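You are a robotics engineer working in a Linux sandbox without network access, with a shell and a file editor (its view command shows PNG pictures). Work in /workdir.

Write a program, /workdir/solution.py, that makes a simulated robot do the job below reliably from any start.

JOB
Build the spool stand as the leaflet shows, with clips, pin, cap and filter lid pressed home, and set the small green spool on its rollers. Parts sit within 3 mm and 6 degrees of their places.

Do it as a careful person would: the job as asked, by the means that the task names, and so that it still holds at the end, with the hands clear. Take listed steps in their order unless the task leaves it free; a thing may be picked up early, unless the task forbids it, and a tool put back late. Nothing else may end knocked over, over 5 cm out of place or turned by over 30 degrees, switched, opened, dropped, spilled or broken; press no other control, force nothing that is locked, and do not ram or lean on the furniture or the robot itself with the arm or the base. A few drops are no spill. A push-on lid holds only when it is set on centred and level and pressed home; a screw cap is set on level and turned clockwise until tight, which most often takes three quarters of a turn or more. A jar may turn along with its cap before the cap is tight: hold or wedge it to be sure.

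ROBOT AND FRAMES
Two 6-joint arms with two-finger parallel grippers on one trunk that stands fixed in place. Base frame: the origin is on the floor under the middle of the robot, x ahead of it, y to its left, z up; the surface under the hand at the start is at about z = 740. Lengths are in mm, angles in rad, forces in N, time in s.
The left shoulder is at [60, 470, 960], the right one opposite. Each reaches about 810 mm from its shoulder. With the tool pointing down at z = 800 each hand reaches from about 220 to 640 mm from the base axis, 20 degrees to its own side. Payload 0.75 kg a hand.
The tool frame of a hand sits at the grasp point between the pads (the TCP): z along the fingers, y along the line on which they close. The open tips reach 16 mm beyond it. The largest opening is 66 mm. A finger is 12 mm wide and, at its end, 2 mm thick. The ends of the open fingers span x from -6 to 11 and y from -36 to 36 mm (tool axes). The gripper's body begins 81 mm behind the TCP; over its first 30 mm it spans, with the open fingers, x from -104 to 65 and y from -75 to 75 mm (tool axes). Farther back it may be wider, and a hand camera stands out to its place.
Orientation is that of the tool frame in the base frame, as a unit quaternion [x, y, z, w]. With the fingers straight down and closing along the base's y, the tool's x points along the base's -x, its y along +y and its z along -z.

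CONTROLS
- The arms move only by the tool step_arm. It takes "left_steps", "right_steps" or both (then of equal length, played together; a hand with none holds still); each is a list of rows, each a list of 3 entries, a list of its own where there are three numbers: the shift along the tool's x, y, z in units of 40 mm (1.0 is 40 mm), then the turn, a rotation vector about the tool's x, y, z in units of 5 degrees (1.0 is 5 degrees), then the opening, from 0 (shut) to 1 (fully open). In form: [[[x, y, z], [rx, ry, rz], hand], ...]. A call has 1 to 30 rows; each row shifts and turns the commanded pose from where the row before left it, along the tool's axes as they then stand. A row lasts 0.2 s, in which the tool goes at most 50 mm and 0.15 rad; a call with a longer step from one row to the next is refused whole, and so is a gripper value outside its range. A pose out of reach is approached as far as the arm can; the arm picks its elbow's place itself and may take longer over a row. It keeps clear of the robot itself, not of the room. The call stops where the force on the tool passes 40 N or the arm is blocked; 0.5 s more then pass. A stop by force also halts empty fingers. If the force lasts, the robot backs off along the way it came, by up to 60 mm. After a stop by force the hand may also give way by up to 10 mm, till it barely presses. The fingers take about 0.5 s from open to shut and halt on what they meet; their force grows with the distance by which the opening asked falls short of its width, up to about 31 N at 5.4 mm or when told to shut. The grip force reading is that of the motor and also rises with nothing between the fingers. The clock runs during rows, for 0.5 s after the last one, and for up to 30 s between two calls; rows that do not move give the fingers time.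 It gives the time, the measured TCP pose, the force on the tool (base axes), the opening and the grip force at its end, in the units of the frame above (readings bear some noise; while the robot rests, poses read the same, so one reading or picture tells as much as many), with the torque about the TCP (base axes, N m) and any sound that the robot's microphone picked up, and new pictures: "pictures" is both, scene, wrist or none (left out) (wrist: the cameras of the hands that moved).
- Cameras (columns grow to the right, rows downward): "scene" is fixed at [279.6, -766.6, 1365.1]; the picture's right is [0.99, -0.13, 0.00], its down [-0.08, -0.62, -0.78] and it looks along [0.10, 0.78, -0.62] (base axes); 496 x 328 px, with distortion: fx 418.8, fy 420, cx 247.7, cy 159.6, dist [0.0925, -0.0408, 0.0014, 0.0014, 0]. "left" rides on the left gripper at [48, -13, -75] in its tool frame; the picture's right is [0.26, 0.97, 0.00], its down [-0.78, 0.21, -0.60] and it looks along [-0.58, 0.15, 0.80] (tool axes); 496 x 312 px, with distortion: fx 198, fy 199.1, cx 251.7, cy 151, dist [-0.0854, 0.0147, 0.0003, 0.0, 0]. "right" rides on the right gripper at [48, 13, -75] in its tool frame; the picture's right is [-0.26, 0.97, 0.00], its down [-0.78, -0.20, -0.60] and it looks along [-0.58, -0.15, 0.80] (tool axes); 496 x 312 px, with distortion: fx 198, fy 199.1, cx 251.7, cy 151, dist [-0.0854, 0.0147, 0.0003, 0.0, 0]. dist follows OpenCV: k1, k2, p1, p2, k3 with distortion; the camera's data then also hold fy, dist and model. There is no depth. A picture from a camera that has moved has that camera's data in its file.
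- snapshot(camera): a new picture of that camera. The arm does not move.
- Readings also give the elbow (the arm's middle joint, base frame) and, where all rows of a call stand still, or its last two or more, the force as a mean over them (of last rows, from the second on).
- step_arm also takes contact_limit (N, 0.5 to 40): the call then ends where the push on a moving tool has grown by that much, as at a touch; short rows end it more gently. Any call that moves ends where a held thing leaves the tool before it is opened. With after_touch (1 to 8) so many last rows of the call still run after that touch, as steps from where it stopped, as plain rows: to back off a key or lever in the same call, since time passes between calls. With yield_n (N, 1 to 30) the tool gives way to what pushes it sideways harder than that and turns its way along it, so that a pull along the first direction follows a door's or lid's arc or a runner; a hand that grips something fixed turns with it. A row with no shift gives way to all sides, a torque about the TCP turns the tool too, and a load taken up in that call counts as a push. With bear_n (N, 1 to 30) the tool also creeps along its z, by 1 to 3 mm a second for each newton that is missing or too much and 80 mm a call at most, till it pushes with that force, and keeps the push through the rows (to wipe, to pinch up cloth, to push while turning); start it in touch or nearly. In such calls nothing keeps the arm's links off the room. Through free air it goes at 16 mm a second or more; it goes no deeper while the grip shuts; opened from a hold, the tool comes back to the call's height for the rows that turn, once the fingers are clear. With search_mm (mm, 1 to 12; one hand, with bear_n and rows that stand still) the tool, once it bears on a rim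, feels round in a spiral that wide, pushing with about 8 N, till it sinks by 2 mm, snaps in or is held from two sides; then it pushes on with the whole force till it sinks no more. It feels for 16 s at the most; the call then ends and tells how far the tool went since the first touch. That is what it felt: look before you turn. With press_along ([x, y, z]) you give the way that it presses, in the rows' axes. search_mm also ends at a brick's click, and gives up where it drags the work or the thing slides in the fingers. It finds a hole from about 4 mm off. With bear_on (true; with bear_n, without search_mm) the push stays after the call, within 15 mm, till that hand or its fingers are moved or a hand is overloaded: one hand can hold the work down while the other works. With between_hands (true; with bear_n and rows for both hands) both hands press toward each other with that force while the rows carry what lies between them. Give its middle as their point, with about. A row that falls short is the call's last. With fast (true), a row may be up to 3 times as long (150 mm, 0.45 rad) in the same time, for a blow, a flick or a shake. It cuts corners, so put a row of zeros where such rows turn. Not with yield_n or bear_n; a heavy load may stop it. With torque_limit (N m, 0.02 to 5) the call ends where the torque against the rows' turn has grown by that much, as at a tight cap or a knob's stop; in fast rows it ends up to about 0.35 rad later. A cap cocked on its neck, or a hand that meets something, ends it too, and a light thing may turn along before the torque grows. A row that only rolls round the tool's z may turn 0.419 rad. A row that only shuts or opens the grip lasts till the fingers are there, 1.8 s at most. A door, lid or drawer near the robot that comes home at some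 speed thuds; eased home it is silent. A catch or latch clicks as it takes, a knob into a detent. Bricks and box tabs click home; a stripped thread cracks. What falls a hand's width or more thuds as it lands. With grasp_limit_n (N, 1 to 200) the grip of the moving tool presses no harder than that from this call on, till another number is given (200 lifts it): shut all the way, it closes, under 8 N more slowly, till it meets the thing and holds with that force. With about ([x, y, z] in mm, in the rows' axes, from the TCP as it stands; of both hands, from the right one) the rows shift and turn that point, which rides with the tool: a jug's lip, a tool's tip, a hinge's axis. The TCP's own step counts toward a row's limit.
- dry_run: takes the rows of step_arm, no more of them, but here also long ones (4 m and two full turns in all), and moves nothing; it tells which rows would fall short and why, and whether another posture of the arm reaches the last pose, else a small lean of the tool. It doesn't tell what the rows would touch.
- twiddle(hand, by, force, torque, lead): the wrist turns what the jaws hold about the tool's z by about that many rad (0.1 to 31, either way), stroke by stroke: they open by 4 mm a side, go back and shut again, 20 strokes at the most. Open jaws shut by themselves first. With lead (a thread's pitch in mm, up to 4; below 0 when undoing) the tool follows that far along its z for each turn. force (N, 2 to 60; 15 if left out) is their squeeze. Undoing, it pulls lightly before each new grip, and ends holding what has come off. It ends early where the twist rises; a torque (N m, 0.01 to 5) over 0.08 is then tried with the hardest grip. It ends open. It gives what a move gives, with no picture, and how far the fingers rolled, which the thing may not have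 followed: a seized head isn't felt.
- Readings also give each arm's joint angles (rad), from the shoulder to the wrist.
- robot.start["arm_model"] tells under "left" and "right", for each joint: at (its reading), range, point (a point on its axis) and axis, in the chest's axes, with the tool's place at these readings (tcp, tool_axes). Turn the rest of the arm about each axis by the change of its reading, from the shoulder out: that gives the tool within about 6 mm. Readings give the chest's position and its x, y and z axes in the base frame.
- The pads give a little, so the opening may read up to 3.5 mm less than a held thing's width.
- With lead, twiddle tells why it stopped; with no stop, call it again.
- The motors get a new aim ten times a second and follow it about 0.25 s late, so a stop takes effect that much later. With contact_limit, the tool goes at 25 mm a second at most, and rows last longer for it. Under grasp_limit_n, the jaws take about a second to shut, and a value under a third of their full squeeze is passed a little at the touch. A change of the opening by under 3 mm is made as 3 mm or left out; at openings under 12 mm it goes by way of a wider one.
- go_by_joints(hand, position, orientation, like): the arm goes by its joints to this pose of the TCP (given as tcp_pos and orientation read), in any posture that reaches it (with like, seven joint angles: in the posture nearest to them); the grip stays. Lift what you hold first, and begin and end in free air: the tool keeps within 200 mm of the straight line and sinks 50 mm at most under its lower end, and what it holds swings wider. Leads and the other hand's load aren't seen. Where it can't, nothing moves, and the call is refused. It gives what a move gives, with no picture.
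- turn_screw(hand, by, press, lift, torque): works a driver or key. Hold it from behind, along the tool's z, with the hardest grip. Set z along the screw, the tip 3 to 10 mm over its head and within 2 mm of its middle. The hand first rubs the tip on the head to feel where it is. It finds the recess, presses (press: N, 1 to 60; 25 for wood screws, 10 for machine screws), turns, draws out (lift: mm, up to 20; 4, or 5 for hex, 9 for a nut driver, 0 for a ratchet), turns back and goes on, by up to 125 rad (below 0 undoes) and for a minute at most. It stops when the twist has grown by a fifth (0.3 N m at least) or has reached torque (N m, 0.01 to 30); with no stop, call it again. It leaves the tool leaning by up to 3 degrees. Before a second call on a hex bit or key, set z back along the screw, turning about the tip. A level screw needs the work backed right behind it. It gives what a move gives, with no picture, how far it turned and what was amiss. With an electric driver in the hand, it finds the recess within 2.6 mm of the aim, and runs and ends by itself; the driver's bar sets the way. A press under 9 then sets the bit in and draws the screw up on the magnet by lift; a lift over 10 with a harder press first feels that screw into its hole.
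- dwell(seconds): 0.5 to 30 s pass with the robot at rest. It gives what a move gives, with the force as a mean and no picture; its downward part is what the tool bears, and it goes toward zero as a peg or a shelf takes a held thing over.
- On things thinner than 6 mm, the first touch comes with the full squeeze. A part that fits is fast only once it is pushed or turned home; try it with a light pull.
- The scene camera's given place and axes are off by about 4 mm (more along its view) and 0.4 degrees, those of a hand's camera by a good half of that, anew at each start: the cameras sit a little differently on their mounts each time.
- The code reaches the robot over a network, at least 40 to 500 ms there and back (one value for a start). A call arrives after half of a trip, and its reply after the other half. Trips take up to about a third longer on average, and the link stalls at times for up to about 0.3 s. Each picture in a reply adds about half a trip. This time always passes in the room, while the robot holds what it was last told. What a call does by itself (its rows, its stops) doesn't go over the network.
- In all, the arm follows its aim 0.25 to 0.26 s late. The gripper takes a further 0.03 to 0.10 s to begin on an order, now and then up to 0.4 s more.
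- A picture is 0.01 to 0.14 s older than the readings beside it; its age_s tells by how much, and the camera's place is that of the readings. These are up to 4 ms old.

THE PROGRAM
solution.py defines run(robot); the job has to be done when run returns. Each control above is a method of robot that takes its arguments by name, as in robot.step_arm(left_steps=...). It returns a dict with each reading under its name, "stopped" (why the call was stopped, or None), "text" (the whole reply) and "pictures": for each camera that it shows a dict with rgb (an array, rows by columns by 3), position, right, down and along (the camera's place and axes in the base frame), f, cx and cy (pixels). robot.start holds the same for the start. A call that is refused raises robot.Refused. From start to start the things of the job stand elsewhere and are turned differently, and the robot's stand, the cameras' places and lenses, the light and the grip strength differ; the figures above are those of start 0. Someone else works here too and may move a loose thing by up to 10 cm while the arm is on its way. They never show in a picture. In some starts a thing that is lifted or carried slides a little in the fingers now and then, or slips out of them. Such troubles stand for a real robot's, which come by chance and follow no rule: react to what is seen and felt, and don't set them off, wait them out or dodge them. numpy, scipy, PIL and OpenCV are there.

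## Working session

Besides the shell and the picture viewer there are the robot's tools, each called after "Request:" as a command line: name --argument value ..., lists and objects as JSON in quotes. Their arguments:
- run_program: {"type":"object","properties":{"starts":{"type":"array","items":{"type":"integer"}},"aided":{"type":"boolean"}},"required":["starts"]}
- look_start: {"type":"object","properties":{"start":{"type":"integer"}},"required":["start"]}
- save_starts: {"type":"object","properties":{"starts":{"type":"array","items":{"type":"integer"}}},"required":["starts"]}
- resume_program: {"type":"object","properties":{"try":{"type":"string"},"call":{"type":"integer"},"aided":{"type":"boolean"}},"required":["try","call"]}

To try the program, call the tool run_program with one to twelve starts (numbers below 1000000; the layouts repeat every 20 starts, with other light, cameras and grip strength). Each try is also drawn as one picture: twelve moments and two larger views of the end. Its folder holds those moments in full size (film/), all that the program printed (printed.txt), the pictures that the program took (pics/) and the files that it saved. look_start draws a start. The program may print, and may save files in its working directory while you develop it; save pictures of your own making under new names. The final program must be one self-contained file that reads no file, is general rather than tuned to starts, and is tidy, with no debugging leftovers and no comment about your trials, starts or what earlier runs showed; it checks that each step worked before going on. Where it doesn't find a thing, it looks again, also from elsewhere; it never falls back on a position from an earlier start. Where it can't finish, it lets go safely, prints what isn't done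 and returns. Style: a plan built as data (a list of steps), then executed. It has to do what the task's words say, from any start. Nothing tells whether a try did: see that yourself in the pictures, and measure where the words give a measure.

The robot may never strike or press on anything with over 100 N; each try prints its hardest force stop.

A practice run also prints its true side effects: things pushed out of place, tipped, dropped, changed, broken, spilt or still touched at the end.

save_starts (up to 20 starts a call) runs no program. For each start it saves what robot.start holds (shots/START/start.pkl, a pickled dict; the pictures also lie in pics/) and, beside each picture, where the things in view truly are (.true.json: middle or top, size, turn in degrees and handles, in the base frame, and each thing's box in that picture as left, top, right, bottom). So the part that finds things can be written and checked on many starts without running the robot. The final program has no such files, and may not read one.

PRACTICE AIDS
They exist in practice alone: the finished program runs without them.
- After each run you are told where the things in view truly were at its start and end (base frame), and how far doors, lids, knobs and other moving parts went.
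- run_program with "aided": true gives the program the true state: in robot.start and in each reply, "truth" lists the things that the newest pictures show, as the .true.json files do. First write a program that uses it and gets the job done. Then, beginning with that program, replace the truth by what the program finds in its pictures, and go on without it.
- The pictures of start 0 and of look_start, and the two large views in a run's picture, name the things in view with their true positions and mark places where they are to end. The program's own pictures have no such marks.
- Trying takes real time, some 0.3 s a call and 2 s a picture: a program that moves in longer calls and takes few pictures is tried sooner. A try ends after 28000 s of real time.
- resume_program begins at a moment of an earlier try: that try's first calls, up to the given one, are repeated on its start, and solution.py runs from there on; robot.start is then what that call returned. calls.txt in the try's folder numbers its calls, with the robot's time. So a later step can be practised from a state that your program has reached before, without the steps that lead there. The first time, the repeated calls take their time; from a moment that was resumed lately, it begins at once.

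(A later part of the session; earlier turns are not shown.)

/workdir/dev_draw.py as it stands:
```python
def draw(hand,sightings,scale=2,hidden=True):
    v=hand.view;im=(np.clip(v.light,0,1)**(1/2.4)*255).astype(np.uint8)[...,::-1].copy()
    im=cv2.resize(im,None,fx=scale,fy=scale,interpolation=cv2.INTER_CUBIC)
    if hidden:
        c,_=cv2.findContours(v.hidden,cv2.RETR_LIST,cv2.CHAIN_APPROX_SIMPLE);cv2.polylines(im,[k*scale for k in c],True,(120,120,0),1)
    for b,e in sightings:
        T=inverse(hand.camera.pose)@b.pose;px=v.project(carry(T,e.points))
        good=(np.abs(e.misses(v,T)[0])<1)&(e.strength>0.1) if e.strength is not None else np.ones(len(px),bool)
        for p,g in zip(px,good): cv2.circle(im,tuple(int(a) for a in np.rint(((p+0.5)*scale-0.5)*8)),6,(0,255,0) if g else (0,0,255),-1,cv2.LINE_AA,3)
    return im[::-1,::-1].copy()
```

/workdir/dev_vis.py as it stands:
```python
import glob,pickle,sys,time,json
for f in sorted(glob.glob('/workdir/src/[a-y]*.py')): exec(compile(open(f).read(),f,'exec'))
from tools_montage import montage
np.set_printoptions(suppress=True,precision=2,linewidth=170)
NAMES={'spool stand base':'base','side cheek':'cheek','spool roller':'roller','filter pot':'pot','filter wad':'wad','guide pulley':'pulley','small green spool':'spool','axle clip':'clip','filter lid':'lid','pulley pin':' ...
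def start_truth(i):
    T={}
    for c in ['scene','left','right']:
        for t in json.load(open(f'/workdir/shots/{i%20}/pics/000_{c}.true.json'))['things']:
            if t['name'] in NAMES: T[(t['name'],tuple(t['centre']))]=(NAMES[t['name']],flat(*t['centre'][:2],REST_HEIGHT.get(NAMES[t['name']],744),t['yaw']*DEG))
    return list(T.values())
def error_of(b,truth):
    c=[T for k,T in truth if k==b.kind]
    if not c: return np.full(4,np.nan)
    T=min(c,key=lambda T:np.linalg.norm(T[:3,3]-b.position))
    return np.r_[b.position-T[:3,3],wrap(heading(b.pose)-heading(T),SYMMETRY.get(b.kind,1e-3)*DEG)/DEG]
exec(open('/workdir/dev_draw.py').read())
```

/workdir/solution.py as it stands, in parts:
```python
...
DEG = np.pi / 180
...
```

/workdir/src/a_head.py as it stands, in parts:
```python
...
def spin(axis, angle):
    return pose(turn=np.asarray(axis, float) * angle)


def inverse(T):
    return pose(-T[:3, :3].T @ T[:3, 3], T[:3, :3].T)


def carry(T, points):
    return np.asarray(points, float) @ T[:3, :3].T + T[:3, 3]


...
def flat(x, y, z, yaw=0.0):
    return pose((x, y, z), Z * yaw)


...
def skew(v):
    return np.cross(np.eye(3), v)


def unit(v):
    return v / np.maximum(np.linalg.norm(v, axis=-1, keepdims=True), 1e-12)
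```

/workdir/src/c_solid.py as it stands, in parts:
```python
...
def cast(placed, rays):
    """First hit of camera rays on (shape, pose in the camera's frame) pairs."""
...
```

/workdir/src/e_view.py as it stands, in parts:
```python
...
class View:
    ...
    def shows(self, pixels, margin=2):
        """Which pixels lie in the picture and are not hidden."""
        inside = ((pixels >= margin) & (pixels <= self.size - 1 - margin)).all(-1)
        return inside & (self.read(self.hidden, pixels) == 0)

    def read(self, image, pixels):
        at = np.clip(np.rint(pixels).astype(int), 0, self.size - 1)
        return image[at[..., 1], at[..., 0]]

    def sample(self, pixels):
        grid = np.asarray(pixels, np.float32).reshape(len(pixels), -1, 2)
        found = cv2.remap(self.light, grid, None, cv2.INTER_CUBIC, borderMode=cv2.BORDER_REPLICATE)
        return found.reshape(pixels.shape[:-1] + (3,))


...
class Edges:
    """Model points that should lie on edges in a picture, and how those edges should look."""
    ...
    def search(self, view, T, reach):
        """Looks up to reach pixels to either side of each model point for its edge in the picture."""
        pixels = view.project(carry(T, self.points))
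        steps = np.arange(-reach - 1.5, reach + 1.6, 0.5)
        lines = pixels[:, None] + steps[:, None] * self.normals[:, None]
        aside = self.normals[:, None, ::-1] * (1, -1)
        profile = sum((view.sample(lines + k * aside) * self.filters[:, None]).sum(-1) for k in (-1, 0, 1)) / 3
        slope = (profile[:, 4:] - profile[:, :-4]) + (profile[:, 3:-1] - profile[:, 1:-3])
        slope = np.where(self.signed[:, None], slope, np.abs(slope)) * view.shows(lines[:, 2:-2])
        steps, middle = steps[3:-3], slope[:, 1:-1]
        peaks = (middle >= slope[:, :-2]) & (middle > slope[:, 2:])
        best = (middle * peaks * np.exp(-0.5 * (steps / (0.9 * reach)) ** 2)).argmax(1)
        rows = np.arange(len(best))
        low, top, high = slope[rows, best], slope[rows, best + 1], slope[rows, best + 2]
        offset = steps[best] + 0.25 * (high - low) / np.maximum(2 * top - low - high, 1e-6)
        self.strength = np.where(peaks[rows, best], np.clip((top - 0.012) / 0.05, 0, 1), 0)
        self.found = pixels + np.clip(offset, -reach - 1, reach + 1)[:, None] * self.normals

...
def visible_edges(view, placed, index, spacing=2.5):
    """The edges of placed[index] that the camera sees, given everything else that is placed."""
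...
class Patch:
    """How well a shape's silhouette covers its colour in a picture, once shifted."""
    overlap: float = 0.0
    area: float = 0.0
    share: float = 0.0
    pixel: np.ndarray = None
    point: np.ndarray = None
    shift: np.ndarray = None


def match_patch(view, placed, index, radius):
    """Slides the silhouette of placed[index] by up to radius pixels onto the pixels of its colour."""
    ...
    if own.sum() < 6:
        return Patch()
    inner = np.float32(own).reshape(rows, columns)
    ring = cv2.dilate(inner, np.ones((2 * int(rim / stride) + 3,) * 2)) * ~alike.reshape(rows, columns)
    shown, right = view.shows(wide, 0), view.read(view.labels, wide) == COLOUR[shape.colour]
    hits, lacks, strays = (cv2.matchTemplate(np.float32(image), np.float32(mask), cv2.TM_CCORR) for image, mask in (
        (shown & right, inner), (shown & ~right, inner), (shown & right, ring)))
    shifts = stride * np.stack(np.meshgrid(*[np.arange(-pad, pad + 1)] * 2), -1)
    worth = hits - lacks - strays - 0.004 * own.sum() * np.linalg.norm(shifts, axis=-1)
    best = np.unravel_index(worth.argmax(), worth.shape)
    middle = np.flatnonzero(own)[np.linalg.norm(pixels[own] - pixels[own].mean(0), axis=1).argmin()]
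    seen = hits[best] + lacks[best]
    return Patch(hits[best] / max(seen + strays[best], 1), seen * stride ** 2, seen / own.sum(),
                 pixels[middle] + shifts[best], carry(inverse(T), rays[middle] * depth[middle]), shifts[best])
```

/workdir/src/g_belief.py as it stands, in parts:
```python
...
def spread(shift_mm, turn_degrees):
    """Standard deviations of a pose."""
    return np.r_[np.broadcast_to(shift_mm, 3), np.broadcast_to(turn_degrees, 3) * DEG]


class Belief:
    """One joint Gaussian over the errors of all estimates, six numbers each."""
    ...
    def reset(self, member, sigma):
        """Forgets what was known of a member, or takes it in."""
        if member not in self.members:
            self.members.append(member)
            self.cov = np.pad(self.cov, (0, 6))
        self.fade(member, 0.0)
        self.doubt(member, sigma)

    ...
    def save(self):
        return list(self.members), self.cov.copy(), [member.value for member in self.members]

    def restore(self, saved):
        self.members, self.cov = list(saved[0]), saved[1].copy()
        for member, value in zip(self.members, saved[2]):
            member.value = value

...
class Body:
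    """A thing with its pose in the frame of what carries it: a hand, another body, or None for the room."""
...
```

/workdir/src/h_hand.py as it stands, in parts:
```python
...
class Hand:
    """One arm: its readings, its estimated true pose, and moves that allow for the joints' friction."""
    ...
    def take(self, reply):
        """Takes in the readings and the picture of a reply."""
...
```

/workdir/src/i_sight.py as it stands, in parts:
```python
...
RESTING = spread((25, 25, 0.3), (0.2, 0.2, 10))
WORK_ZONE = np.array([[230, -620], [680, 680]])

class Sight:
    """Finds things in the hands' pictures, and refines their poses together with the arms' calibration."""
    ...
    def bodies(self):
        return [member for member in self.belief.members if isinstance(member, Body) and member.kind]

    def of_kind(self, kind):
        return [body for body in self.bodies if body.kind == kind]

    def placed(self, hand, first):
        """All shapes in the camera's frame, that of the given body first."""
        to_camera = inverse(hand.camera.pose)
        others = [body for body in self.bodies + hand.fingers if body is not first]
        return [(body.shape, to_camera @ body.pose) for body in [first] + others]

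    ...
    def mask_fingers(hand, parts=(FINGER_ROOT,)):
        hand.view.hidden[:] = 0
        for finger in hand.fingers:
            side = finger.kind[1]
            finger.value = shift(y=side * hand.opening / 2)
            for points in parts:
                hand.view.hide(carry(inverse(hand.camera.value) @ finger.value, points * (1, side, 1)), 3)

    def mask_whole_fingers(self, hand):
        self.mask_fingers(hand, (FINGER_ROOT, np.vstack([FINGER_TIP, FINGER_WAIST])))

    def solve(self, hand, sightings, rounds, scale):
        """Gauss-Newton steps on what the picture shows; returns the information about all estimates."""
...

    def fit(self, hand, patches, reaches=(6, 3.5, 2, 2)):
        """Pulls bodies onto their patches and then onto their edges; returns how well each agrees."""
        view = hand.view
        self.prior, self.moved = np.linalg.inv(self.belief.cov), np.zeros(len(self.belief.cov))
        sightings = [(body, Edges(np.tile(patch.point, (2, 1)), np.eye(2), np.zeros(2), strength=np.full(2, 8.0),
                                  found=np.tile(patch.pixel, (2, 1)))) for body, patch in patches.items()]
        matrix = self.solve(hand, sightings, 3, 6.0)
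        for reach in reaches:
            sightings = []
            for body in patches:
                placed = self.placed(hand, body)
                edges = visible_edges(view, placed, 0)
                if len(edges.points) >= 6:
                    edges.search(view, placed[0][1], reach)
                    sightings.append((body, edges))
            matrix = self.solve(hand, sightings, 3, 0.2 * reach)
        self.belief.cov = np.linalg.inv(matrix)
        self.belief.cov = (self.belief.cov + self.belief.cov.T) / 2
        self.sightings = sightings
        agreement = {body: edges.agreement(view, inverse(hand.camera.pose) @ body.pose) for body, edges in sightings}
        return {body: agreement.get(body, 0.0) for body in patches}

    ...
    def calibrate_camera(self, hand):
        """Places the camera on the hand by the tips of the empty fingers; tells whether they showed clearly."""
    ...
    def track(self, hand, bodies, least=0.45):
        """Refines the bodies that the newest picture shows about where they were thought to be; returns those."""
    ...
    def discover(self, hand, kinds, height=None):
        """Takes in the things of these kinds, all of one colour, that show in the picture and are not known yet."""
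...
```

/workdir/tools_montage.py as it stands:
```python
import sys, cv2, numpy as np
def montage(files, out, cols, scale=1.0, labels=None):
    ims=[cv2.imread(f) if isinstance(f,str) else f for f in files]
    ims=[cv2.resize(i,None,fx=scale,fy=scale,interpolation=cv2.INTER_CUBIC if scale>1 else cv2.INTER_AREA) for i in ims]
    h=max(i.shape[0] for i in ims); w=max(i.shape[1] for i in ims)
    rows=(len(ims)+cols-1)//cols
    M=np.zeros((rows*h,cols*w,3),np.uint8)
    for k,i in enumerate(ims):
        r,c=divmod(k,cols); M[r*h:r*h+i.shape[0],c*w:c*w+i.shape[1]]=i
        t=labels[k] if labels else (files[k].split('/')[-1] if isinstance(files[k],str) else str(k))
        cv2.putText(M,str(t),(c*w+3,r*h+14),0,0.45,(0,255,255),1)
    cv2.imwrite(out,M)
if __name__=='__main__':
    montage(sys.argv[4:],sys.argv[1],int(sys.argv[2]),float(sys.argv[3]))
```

```bash
cd /workdir && cat > tmp/t.py <<'E'
exec(open('dev_vis.py').read())
class R: pass
ims=[]
for st in (212,317):
  L=pickle.load(open(f'runs/008_start{st}/log.pkl','rb'));truth=start_truth(st)
  bel=Belief();S=Sight(bel)
  for side in ('right',):
    Lg=[l['r'] for l in L if l['tag']=='cal' and l['side']==side];r=R();r.start=Lg[0];h=Hand(r,side,bel)
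    for i in list(range(4)):
        h.take(Lg[i]);t=time.time();msg=''
        if i<1: S.calibrate_camera(h)
        if not S.of_kind('base'): S.discover(h,['base']);b=S.bodies[0];placed=S.placed(h,b);e=visible_edges(h.view,placed,0);e.search(h.view,placed[0][1],2);S.sightings=[(b,e)]
        else: S.track(h,S.bodies)
        print(st,i,error_of(b,truth),h.offsets.value/DEG,S.moved@S.prior@S.moved)
        ims.append(draw(h,S.sightings,1))
montage(ims,'tmp/a.png',4,1.0)
E
python tmp/t.py
```

```text
212 0 [-12.7  -19.85   0.01   2.66] [-0.04  0.68  0.42  1.17  1.04 -0.48] 1.6476767476107326
212 1 [-13.01 -23.48   0.09   8.72] [-0.08  1.63 -1.46  1.45  3.33 -6.28] 48.357917052906025
212 2 [-14.54 -23.3    0.09   8.57] [ 0.01  1.69 -1.47  1.29  3.34 -5.98] 26.806557840388617
212 3 [-14.54 -23.3    0.09   8.57] [ 0.01  1.69 -1.47  1.29  3.34 -5.98] 15.700952232866827
317 0 [-14.97  -6.18   0.01   2.19] [-0.16  0.32  0.11  1.98 -1.19 -0.55] 6.394866386263738
317 1 [-14.97  -6.18   0.01   2.19] [-0.16  0.32  0.11  1.98 -1.19 -0.55] 19.950602283352893
317 2 [-17.15  -8.96  -0.02  -0.85] [-0.14  0.01  0.38  1.43 -0.11  1.46] 36.24710195514804
317 3 [-16.25 -13.82  -0.08   0.66] [-0.36 -1.09  2.6   1.21 -0.76 -0.4 ] 35.1363837502241
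```

View /workdir/tmp/a.png

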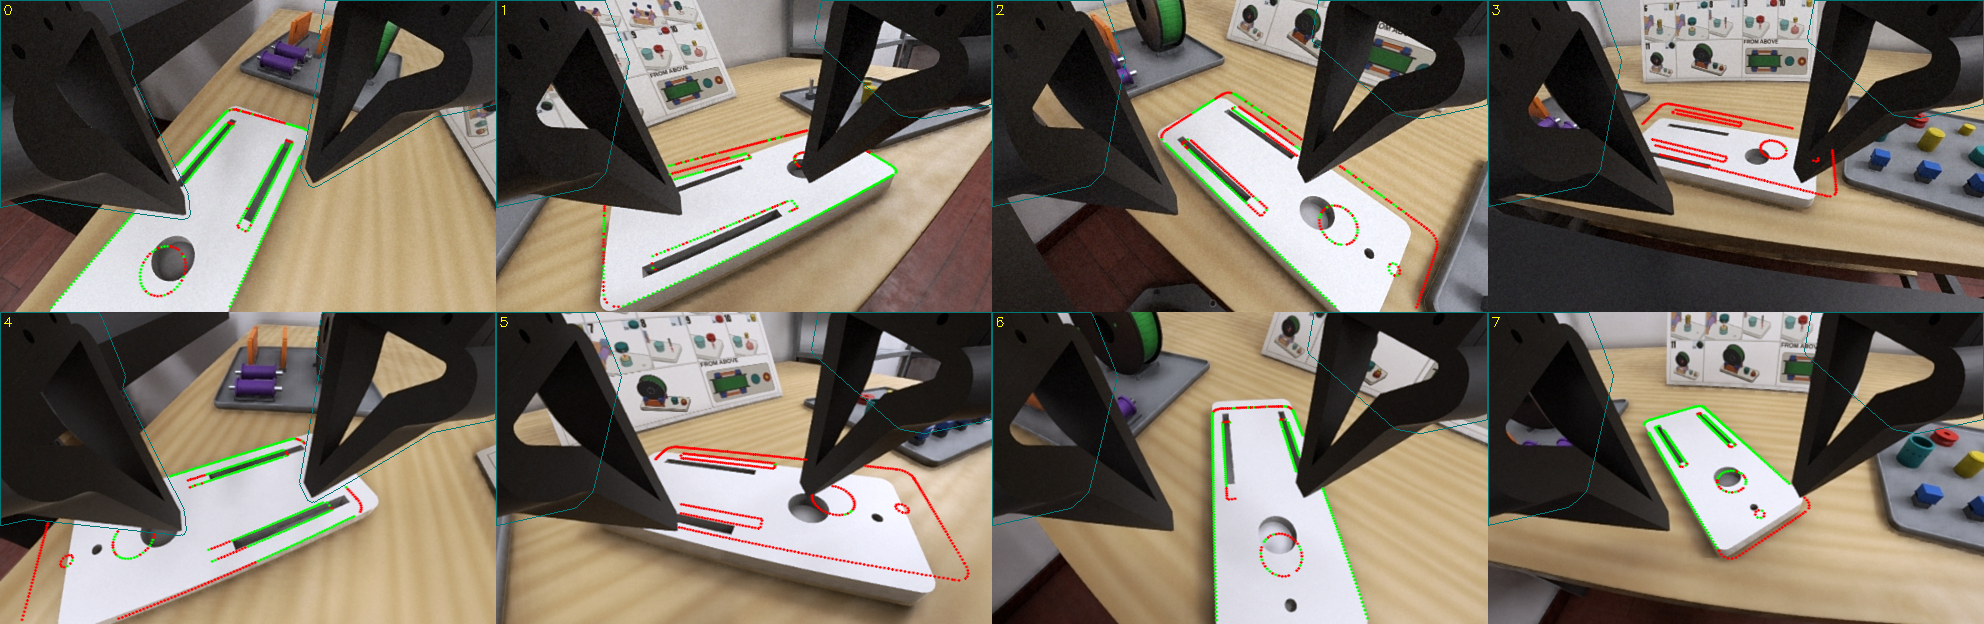

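```bash
cd /workdir && python - <<'E'
s=open('src/e_view.py').read()
s=s.replace('''        profile = sum((view.sample(lines + k * aside) * self.filters[:, None]).sum(-1) for k in (-1, 0, 1)) / 3
        slope = (profile[:, 4:] - profile[:, :-4]) + (profile[:, 3:-1] - profile[:, 1:-3])
        slope = np.where(self.signed[:, None], slope, np.abs(slope)) * view.shows(lines[:, 2:-2])
        steps, middle = steps[3:-3], slope[:, 1:-1]
        peaks = (middle >= slope[:, :-2]) & (middle > slope[:, 2:])
        best = (middle * peaks * np.exp(-0.5 * (steps / (0.9 * reach)) ** 2)).argmax(1)
''','''        colours = sum(view.sample(lines + k * aside) for k in (-1, 0, 1)) / 3
        profile = (colours * self.filters[:, None]).sum(-1)
        slope = (profile[:, 4:] - profile[:, :-4]) + (profile[:, 3:-1] - profile[:, 1:-3])
        slope = np.where(self.signed[:, None], slope, np.abs(slope)) * view.shows(lines[:, 2:-2])
        steps, middle = steps[3:-3], slope[:, 1:-1]
        grain = 0.004 + 0.05 * np.linalg.norm(colours[:, 3:-3], axis=-1)
        clear = np.clip(middle / grain - 1, 0, None) * (middle >= slope[:, :-2]) * (middle > slope[:, 2:])
        best = (np.sqrt(clear) * np.exp(-0.5 * (steps / (0.9 * reach)) ** 2)).argmax(1)
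''').replace('''np.where(peaks[rows, best], np.clip((top - 0.012) / 0.05, 0, 1), 0)''','''np.minimum(clear[rows, best] / 2.5, 1)''')
s=s.replace("0.004 * own.sum() * np.linalg.norm(shifts, axis=-1)","0.1 * np.sqrt(own.sum()) * np.linalg.norm(shifts, axis=-1) / stride")
open('src/e_view.py','w').write(s)
s=open('src/i_sight.py').read()
s=s[:s.index('    def fit(self')]+'''    def fit(self, hand, patches, reach):
        """Pulls bodies onto their patches and then onto their edges; returns how well the worst one agrees."""
        self.prior, self.moved = np.linalg.inv(self.belief.cov), np.zeros(len(self.belief.cov))
        sightings = [(body, Edges(np.tile(patch.point, (2, 1)), np.eye(2), np.zeros(2), strength=np.full(2, 8.0),
                                  found=np.tile(patch.pixel, (2, 1)))) for body, patch in patches.items() if patch]
        matrix = self.solve(hand, sightings, 3, 6.0)
        for reach in [*np.geomspace(reach, 2, 1 + round(1.5 * np.log2(reach / 2))), 2]:
            sightings = []
            for body in patches:
                placed = self.placed(hand, body)
                sightings.append((body, visible_edges(hand.view, placed, 0)))
                if len(sightings[-1][1].points) < 8:
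                    return 0.0
                sightings[-1][1].search(hand.view, placed[0][1], reach)
            matrix = self.solve(hand, sightings, 3, 0.22 * reach)
        cov = np.linalg.inv(matrix)
        self.belief.cov, self.sightings = (cov + cov.T) / 2, sightings
        self.surprise = self.moved @ self.prior @ self.moved
        if self.surprise > 45:
            return 0.0
        return min(edges.agreement(hand.view, inverse(hand.camera.pose) @ body.pose) for body, edges in sightings)

    def blur(self, hand, body):
        """How uncertain the place of a body in the picture is, in pixels."""
        middle = carry(inverse(hand.camera.pose) @ body.pose, body.shape.middle)
        slopes = np.c_[np.eye(3), -skew(middle)] @ self.belief.slopes(hand.camera, body)
        across = (np.eye(3) - np.outer(unit(middle), unit(middle))) @ slopes
        return np.sqrt(np.trace(across @ self.belief.cov @ across.T)) * hand.view.focal[0] / max(middle[2], 30)

    def calibrate_camera(self, hand):
        """Places the camera on the hand by the tips of the empty fingers; tells whether they showed clearly."""
        self.mask_fingers(hand)
        saved = self.belief.save()
        patches = {tip: match_patch(hand.view, self.placed(hand, tip), 0, 16) for tip in hand.fingers[:2]}
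        if all(patches.values()) and self.fit(hand, patches, 5) > 0.75:
            return True
        self.belief.restore(saved)
        return False

    def track(self, hand, body, drift=None):
        """Refines a body by the newest picture, if need be allowing for a drift; tells whether it was seen."""
        self.mask_fingers(hand)
        saved = self.belief.save()
        for doubt in [np.zeros(6)] + ([] if drift is None else [drift]):
            self.belief.doubt(body, doubt)
            blur = self.blur(hand, body)
            patch = match_patch(hand.view, self.placed(hand, body), 0, min(3 * blur + 4, 60))
            if patch.overlap > 0.3 and patch.area > 25:
                reach = np.clip(2 * blur + 2, 3, patch.reach)
                self.worth = self.fit(hand, {body: patch if blur > 2.5 else None}, reach)
                if self.worth > LEAST_AGREEMENT.get(body.kind, 0.5):
                    return True
            self.belief.restore(saved)
        return False

    def discover(self, hand, kinds):
        """Takes in the things of these kinds, all of one colour, that show in the picture and are not known yet."""
        self.mask_whole_fingers(hand)
        view, found = hand.view, []
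        mask = np.uint8((view.labels == COLOUR[SHAPES[kinds[0]].colour]) & (view.hidden == 0))
        _, blobs, stats, centres = cv2.connectedComponentsWithStats(
            cv2.morphologyEx(mask, cv2.MORPH_OPEN, np.ones((3, 3))))
        for blob in 1 + np.argsort(-stats[1:, 4])[:30]:
            rays = view.rays(np.argwhere(blobs == blob)[::1 + stats[blob, 4] // 100, ::-1])
            to_camera = inverse(hand.camera.pose)
            if np.mean(cast([(body.shape, to_camera @ body.pose) for body in self.bodies], rays)[2] >= 0) > 0.3:
                continue
            guesses = [guess for kind in kinds for guess in self.guesses(hand, kind, centres[blob], stats[blob, 4])]
            best, saved = None, self.belief.save()
            for body, patch in guesses:
                self.belief.reset(body, RESTING)
                agreement = self.fit(hand, {body: patch}, patch.reach)
                patch = match_patch(view, self.placed(hand, body), 0, 1)
                if (agreement > LEAST_AGREEMENT.get(body.kind, 0.5) and patch.overlap > 0.5 and patch.share > 0.5
                        and (best is None or agreement * patch.overlap > best[0])):
                    best = agreement * patch.overlap, body, self.belief.save()
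                self.belief.restore(saved)
            if best:
                self.belief.restore(best[2])
                found.append(best[1])
                best[1].worth = best[0]
        return found

    def guesses(self, hand, kind, pixel, area):
        """The likeliest poses in which a thing of this kind, standing as it should, could make a blob of colour."""
        shape, view, camera = SHAPES[kind], hand.view, hand.camera.pose
        height = REST_HEIGHT.get(kind, TRAY_Z)
        ray = camera[:3, :3] @ view.rays(pixel)
        distance = (height + shape.solids[0].at[2, 3] - camera[2, 3]) / min(ray[2], -1e-3)
        x, y, _ = camera[:3, 3] + ray * distance
        radius = shape.radius * view.focal[0] / distance
        if not (0.05 < area / radius ** 2 < 8 and (WORK_ZONE[0] < (x, y)).all() and ((x, y) < WORK_ZONE[1]).all()):
            return []
        if kind == "holder":
            ring = pixel + 1.1 * radius * np.array([[np.cos(a), np.sin(a)] for a in np.arange(40) * 9 * DEG])
            if np.mean(view.shows(ring) & (view.read(view.labels, ring) == COLOUR["grey"])) < 0.8:
                return []
        guesses = []
        for yaw in range(0, min(SYMMETRY.get(kind, 1), 180), 15 if shape.radius > 30 else 30):
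            body = Body(kind, flat(x, y, height, yaw * DEG))
            guesses.append((body, match_patch(view, self.placed(hand, body), 0, 4 + 0.5 * radius)))
        guesses = [guess for guess in sorted(guesses, key=lambda guess: -guess[1].overlap)[:2] if guess[1].overlap > 0.3]
        if kind == "base":
            turned = [Body(kind, body.value @ spin(Z, np.pi)) for body, _ in guesses]
            guesses += [(body, match_patch(view, self.placed(hand, body), 0, 4 + 0.5 * radius)) for body in turned]
        return [guess for guess in guesses if guess[1]]


'''
s=s.replace('''WORK_ZONE =''','''SHOVED = spread((25, 25, 0), (0, 0, 10))
LEAST_AGREEMENT = {"base": 0.8, "holder": 0.4}
WORK_ZONE =''')
open('src/i_sight.py','w').write(s)
s=open('src/e_view.py').read()
s=s.replace('''    shift: np.ndarray = None

''','''
    def __bool__(self):
        return self.pixel is not None

    @property
    def reach(self):
        """How far its edges may still lie from those in the picture."""
        return 4 + 0.16 * np.sqrt(self.area)

''').replace("rays[middle] * depth[middle]), shifts[best])","rays[middle] * depth[middle]))")
open('src/e_view.py','w').write(s)
E
cat > tmp/replay.py <<'E'
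exec(open('dev_vis.py').read())
class R: pass
ims=[]
for st in (114,212,317):
  L=pickle.load(open(f'runs/008_start{st}/log.pkl','rb'));truth=start_truth(st)
  bel=Belief();S=Sight(bel);t=time.time()
  for side in ('right','left'):
    Lg=[l['r'] for l in L if l['tag']=='cal' and l['side']==side];r=R();r.start=Lg[0];h=Hand(r,side,bel);out=[]
    for i in list(range(6))+list(range(18,23)):
        h.take(Lg[i]);msg=''
        if i<1: msg+='cam%d '%S.calibrate_camera(h)
        for b in S.bodies:
            if (b.kind=='base')==(i<18) and np.linalg.norm(b.position-h.position)<250:
                S.worth=S.surprise=0;okk=S.track(h,b,SHOVED)
                if S.worth or okk: msg+='%s%s%d/%d '%(b.kind[:2],'+' if okk else '-',S.worth*100,S.surprise)
                if not okk and S.worth: ims.append(draw(h,S.sightings,1))
        new=[]
        if not S.of_kind('base'): new+=S.discover(h,['base'])
        if i>=18:
            for ks in ((['clip'],['pot','lid'],['wad','cap'],['pulley'],['holder']) if side=='right' else (['cheek'],['roller'],['spool'])): new+=S.discover(h,ks)
        out.append(msg+' '.join('NEW %s%d'%(b.kind,b.worth*100) for b in new))
    print(st,side,' | '.join(out),'off',h.offsets.value/DEG)
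  print('%.0fs'%(time.time()-t),' '.join('%s%s'%(b.kind,error_of(b,truth)[[0,1,3]].round(1)) for b in S.bodies))
if ims: montage(ims[:12],'tmp/a.png',4,1.0)
E
python tmp/replay.py
```

```text
114 right cam1 NEW base98 | ba+100/4  | ba+100/1  | ba+100/1  | ba+100/2  | ba+100/2  | NEW clip93 NEW clip83 NEW lid78 NEW pot79 NEW wad85 NEW cap76 NEW pulley87 NEW holder58 NEW holder50 | cl+100/0 cl+82/0 li+100/3 po+96/0 wa+97/0 ca+96/0 pu+94/0 ho+92/0 ho+50/0 NEW clip86 NEW clip81 NEW holder51 | cl+88/2 cl+86/0 po+100/2 wa+100/3 ca+100/0 pu+94/0 ho+55/0 ho-38/3 cl+97/0 cl+97/0 ho+76/0 NEW holder43 NEW holder54 | cl+100/0 cl+77/0 li+100/2 po+96/0 wa+89/0 ca+91/0 pu+88/0 ho+77/1 ho+84/0 cl+95/0 ho+66/0 NEW holder51 | cl+81/0 cl+85/0 li+100/0 po+100/0 wa+100/0 pu+88/0 ho+60/0 cl+95/1 cl+85/0 ho+58/0 ho+87/0 ho+46/0 NEW holder70 NEW holder39 off [-0.08 -0.01 -0.16 -1.03 -1.22  4.21]
114 left cam1 ba+100/4  | ba+100/0  | ba+88/4  | ba+100/5  | ba+100/6  | ba+100/1  | NEW cheek60 NEW cheek82 NEW roller70 NEW roller64 | ch+68/2 ch+65/0 ro+85/0 ro+80/0  | ch+82/1 ch+58/7 ro+86/4 ro+88/0  | ch+79/1 ch+70/4 ro+77/2 ro+79/0  | ch+66/3 ch+73/0 ro+80/0 ro+70/0  off [ 0.83 -0.65  0.56 -2.31 -0.04  0.78]
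9s base[-0.8  1.4  0.9] clip[3.2 1.4 0.3] clip[2.4 1.5 0.1] lid[3.7 2.6 0. ] pot[2.5 3.3 0. ] wad[ 3.4  2.6 -0. ] cap[3.1 2.8 0. ] pulley[ 3.5  2.9 -0. ] holder[ 2.6  2.6 12.1] holder[-140.2 -113.4   12.2] clip[2.6 1.9 0.4] clip[1.7 2.2 0.8] holder[-136.2 -167.4  -18.8] holder[-141.2 -107.2    5.3] holder[-73.4 -62.7 -25.9] holder[  13.2 -138.3  -23.9] holder[-153.3   -6.9    7.7] holder[-148.4  -58.     8.3] cheek[-4.5  0.5  0.8] cheek[-3.6  0.7  0.8] roller[-3.2  0.6  0.8] roller[-2.5  0.6  0.7]
212 right cam1 NEW base99 | ba+100/11  | ba+100/3  | ba+100/1  | ba+100/2  | ba+100/1  | NEW clip84 NEW clip88 NEW clip77 NEW pot78 NEW lid84 NEW wad71 NEW cap64 NEW pulley71 NEW holder39 NEW holder35 | cl+84/0 cl+92/0 cl+88/0 po+100/1 li+100/1 wa+92/2 ca+100/0 pu+92/0 ho+52/0 ho+41/0 NEW clip85 NEW holder46 NEW holder43 NEW holder53 | cl+86/2 cl+93/0 po+95/3 li+84/0 wa+90/3 ca+94/1 pu+87/0 ho+62/0 NEW holder66 NEW holder33 NEW holder48 | cl+95/0 cl+91/0 po+89/0 li+68/1 wa+91/1 ca+100/0 pu+94/0 ho+60/0 ho+88/0 ho+55/0 ho+75/0  | cl+82/0 cl+80/0 cl+90/0 po+97/0 li+100/0 wa+82/0 ca+100/0 pu+89/0 ho+75/0 cl+82/0 ho+55/2 ho+88/0 NEW holder42 off [ 0.1   0.09 -0.1  -2.42 -0.38  4.16]
212 left cam1 ba+100/1  | ba+96/5  | ba+100/5  | ba+100/8  | ba+100/3  | ba+100/1  | NEW cheek70 NEW roller74 NEW roller75 | ch+60/0 ro+87/11 ro+85/4  | ch+71/0 ro+81/0 ro+95/2 NEW cheek63 | ch+70/3 ro+86/0 ro+88/0 ch+65/4  | ch+88/2 ro+84/0 ro+81/0  off [ 0.16 -0.33  0.33 -1.4  -1.32  0.23]
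10s base[-0.8 -1.5  0.2] clip[ 1.4 -1.2 -0.2] clip[ 2.1 -0.8  0.3] clip[ 2.  -1.2 -0.2] pot[ 2. -0.  0.] lid[ 1.7 -1.  -0. ] wad[ 2. -1.  0.] cap[ 1.9 -1.1 -0. ] pulley[ 2.7 -0.5  0. ] holder[-156.4    2.3   34. ] holder[-89.4 -28.3  16.1] clip[ 1.5 -0.7  0.7] holder[-184.6 -105.     7.3] holder[-148.9  -27.5    6. ] holder[-144.8   49.     9.6] holder[ 1.  -1.1  6. ] holder[-172.5  -68.    -6. ] holder[ -36.6 -135.1   10.3] holder[-187.7 -121.9   14.4] cheek[ 0.3 -0.9  0.2] roller[ 0.8 -0.9  0.3] roller[ 0.8 -1.6  0.1] cheek[ 0.6 -0.6  0.6]
317 right cam1 NEW base97 | ba+100/13  | ba+100/3  | ba+100/2  | ba+96/2  | ba+100/8  | NEW clip87 NEW clip94 NEW clip91 NEW clip78 NEW lid89 NEW wad70 NEW cap70 NEW pulley79 NEW holder34 NEW holder40 NEW holder46 NEW holder50 | cl+70/7 li+98/3 wa+88/10 ca+94/0 pu+86/0 ho-28/2 NEW pot82 NEW holder63 NEW holder51 NEW holder37 | cl+90/1 cl+76/0 li+70/2 wa+98/1 ca+100/0 pu+94/0 po+95/2 ho+88/0 ho+91/0 ho+54/0  | cl+78/2 cl+68/1 cl+78/0 cl+93/0 li+98/1 wa+97/0 ca+100/0 pu+90/0 po+98/1 ho+76/0 ho+100/0 ho+55/0 NEW holder44 | cl+89/3 cl+100/0 cl+100/0 cl+86/0 li+96/0 wa+100/0 ca+100/0 pu+95/0 ho+66/0 ho+50/0 ho+58/0 ho+72/0 po+100/0 ho+80/0 NEW holder38 off [-0.06 -0.01 -0.04  1.37  0.7   0.74]
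317 left cam1 ba+100/1  | ba+100/1  | ba+100/2  | ba+100/0  | ba+100/0  | ba+97/4  | NEW cheek60 NEW cheek63 NEW roller69 NEW roller60 | ch+65/7 ch+85/14 ro+77/1 ro+74/0  | ch+70/1 ch+60/0 ro+79/1 ro+65/0  | ch+67/1 ch+61/2 ro+80/1 ro+77/1  | ch+60/2 ch+61/6 ro+76/0 ro+88/0  off [-0.49  0.33 -0.71  0.05 -0.06  0.79]
9s base[-1.4 -1.  -0.8] clip[-1.1  0.2 -0.1] clip[-2.2 -0.5  0.2] clip[-2.3 -0.6 -0.8] clip[-2.4 -0.4 -0.3] lid[-1.7 -1.2  0. ] wad[-1.4 -0.6  0. ] cap[-2.1 -0.4 -0. ] pulley[-2.  -1.4  0. ] holder[-174.5  -63.1    6.8] holder[-185.3 -117.9   -5.7] holder[-161.6   -7.8   11.4] holder[-151.6   38.6  -16. ] pot[-1.8 -0.2  0. ] holder[-2.3 -1.6  2.6] holder[-171.6  -70.9    1.7] holder[ -33.8 -136.3   10.4] holder[-185.4 -129.5    9.4] holder[-94.5 -39.4  -1.4] cheek[-0.7 -0.4 -0.2] cheek[ 1.8 -0.3 -0.9] roller[-1.  -0.2 -0.2] roller[-0.1  0.2 -0.3]
```

```bash
cd /workdir && ls -la . src tmp runs | head -120 && wc -l src/*
```

```text
.:
total 68
drwxr-xr-x  9 agent agent 4096 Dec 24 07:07 .
drwxr-xr-x 22 root  root  4096 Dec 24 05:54 ..
-rw-r--r--  1 agent agent 2297 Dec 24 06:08 dev_base.py
-rw-r--r--  1 agent agent  756 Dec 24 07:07 dev_draw.py
-rw-r--r--  1 agent agent 1268 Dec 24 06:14 dev_kin.py
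-rw-r--r--  1 agent agent 1144 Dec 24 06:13 dev_plot.py
-rw-r--r--  1 agent agent 1126 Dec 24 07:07 dev_vis.py
drwxr-xr-x  3 agent agent 4096 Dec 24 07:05 old
drwxr-xr-x  2 agent agent 4096 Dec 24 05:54 pics
drwxr-xr-x 15 agent agent 4096 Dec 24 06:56 runs
drwxr-xr-x 22 agent agent 4096 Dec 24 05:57 shots
-rw-r--r--  1 agent agent 6037 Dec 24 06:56 solution.py
drwxr-xr-x  2 agent agent 4096 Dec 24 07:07 src
drwxr-xr-x  3 agent agent 4096 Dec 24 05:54 start0
drwxr-xr-x  2 agent agent 4096 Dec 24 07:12 tmp
-rw-r--r--  1 agent agent  806 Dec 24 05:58 tools_montage.py

runs:
total 60
drwxr-xr-x 15 agent agent 4096 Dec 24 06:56 .
drwxr-xr-x  9 agent agent 4096 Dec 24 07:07 ..
drwxr-xr-x  3 agent agent 4096 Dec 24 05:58 002_start1
drwxr-xr-x  4 agent agent 4096 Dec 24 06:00 003_start0
drwxr-xr-x  4 agent agent 4096 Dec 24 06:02 004_start19
drwxr-xr-x  4 agent agent 4096 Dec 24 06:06 005_start19
drwxr-xr-x  4 agent agent 4096 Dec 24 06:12 006_start0
drwxr-xr-x  4 agent agent 4096 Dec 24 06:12 006_start1
drwxr-xr-x  4 agent agent 4096 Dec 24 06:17 007_start14
drwxr-xr-x  4 agent agent 4096 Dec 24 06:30 008_start114
drwxr-xr-x  4 agent agent 4096 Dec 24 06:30 008_start212
drwxr-xr-x  4 agent agent 4096 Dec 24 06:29 008_start317
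drwxr-xr-x  4 agent agent 4096 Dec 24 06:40 009_start0
drwxr-xr-x  4 agent agent 4096 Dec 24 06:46 010_start0
drwxr-xr-x  4 agent agent 4096 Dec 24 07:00 011_start3

src:
total 68
drwxr-xr-x 2 agent agent  4096 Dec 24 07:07 .
drwxr-xr-x 9 agent agent  4096 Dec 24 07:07 ..
-rw-r--r-- 1 agent agent  1755 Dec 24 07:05 a_head.py
-rw-r--r-- 1 agent agent  1533 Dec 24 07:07 b_colour.py
-rw-r--r-- 1 agent agent  6874 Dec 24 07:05 c_solid.py
-rw-r--r-- 1 agent agent  2992 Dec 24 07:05 d_shapes.py
-rw-r--r-- 1 agent agent 10738 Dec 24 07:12 e_view.py
-rw-r--r-- 1 agent agent  2048 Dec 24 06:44 f_arm.py
-rw-r--r-- 1 agent agent  3344 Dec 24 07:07 g_belief.py
-rw-r--r-- 1 agent agent  7233 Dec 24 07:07 h_hand.py
-rw-r--r-- 1 agent agent  8983 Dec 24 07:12 i_sight.py

tmp:
total 7480
drwxr-xr-x 2 agent agent    4096 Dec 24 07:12 .
drwxr-xr-x 9 agent agent    4096 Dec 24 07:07 ..
-rw-r--r-- 1 agent agent  460773 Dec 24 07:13 a.png
-rw-r--r-- 1 agent agent 1863488 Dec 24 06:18 b.png
-rw-r--r-- 1 agent agent  156768 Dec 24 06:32 cal.pkl
-rw-r--r-- 1 agent agent    1101 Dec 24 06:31 cal1.py
-rw-r--r-- 1 agent agent    1809 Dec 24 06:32 cal2.py
-rw-r--r-- 1 agent agent    1637 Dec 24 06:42 col.py
-rw-r--r-- 1 agent agent    3172 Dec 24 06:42 fing.py
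-rw-r--r-- 1 agent agent    2629 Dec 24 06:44 probe.py
-rw-r--r-- 1 agent agent    1703 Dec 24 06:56 probe_h.py
-rw-r--r-- 1 agent agent    1932 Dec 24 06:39 reach.py
-rw-r--r-- 1 agent agent    1386 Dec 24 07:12 replay.py
-rw-r--r-- 1 agent agent 5123922 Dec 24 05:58 scenes.png
-rw-r--r-- 1 agent agent     789 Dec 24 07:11 t.py
-rw-r--r-- 1 agent agent     678 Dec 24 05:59 tri.py
   76 src/a_head.py
   32 src/b_colour.py
  154 src/c_solid.py
   49 src/d_shapes.py
  201 src/e_view.py
   47 src/f_arm.py
  105 src/g_belief.py
  140 src/h_hand.py
  165 src/i_sight.py
  969 total
```

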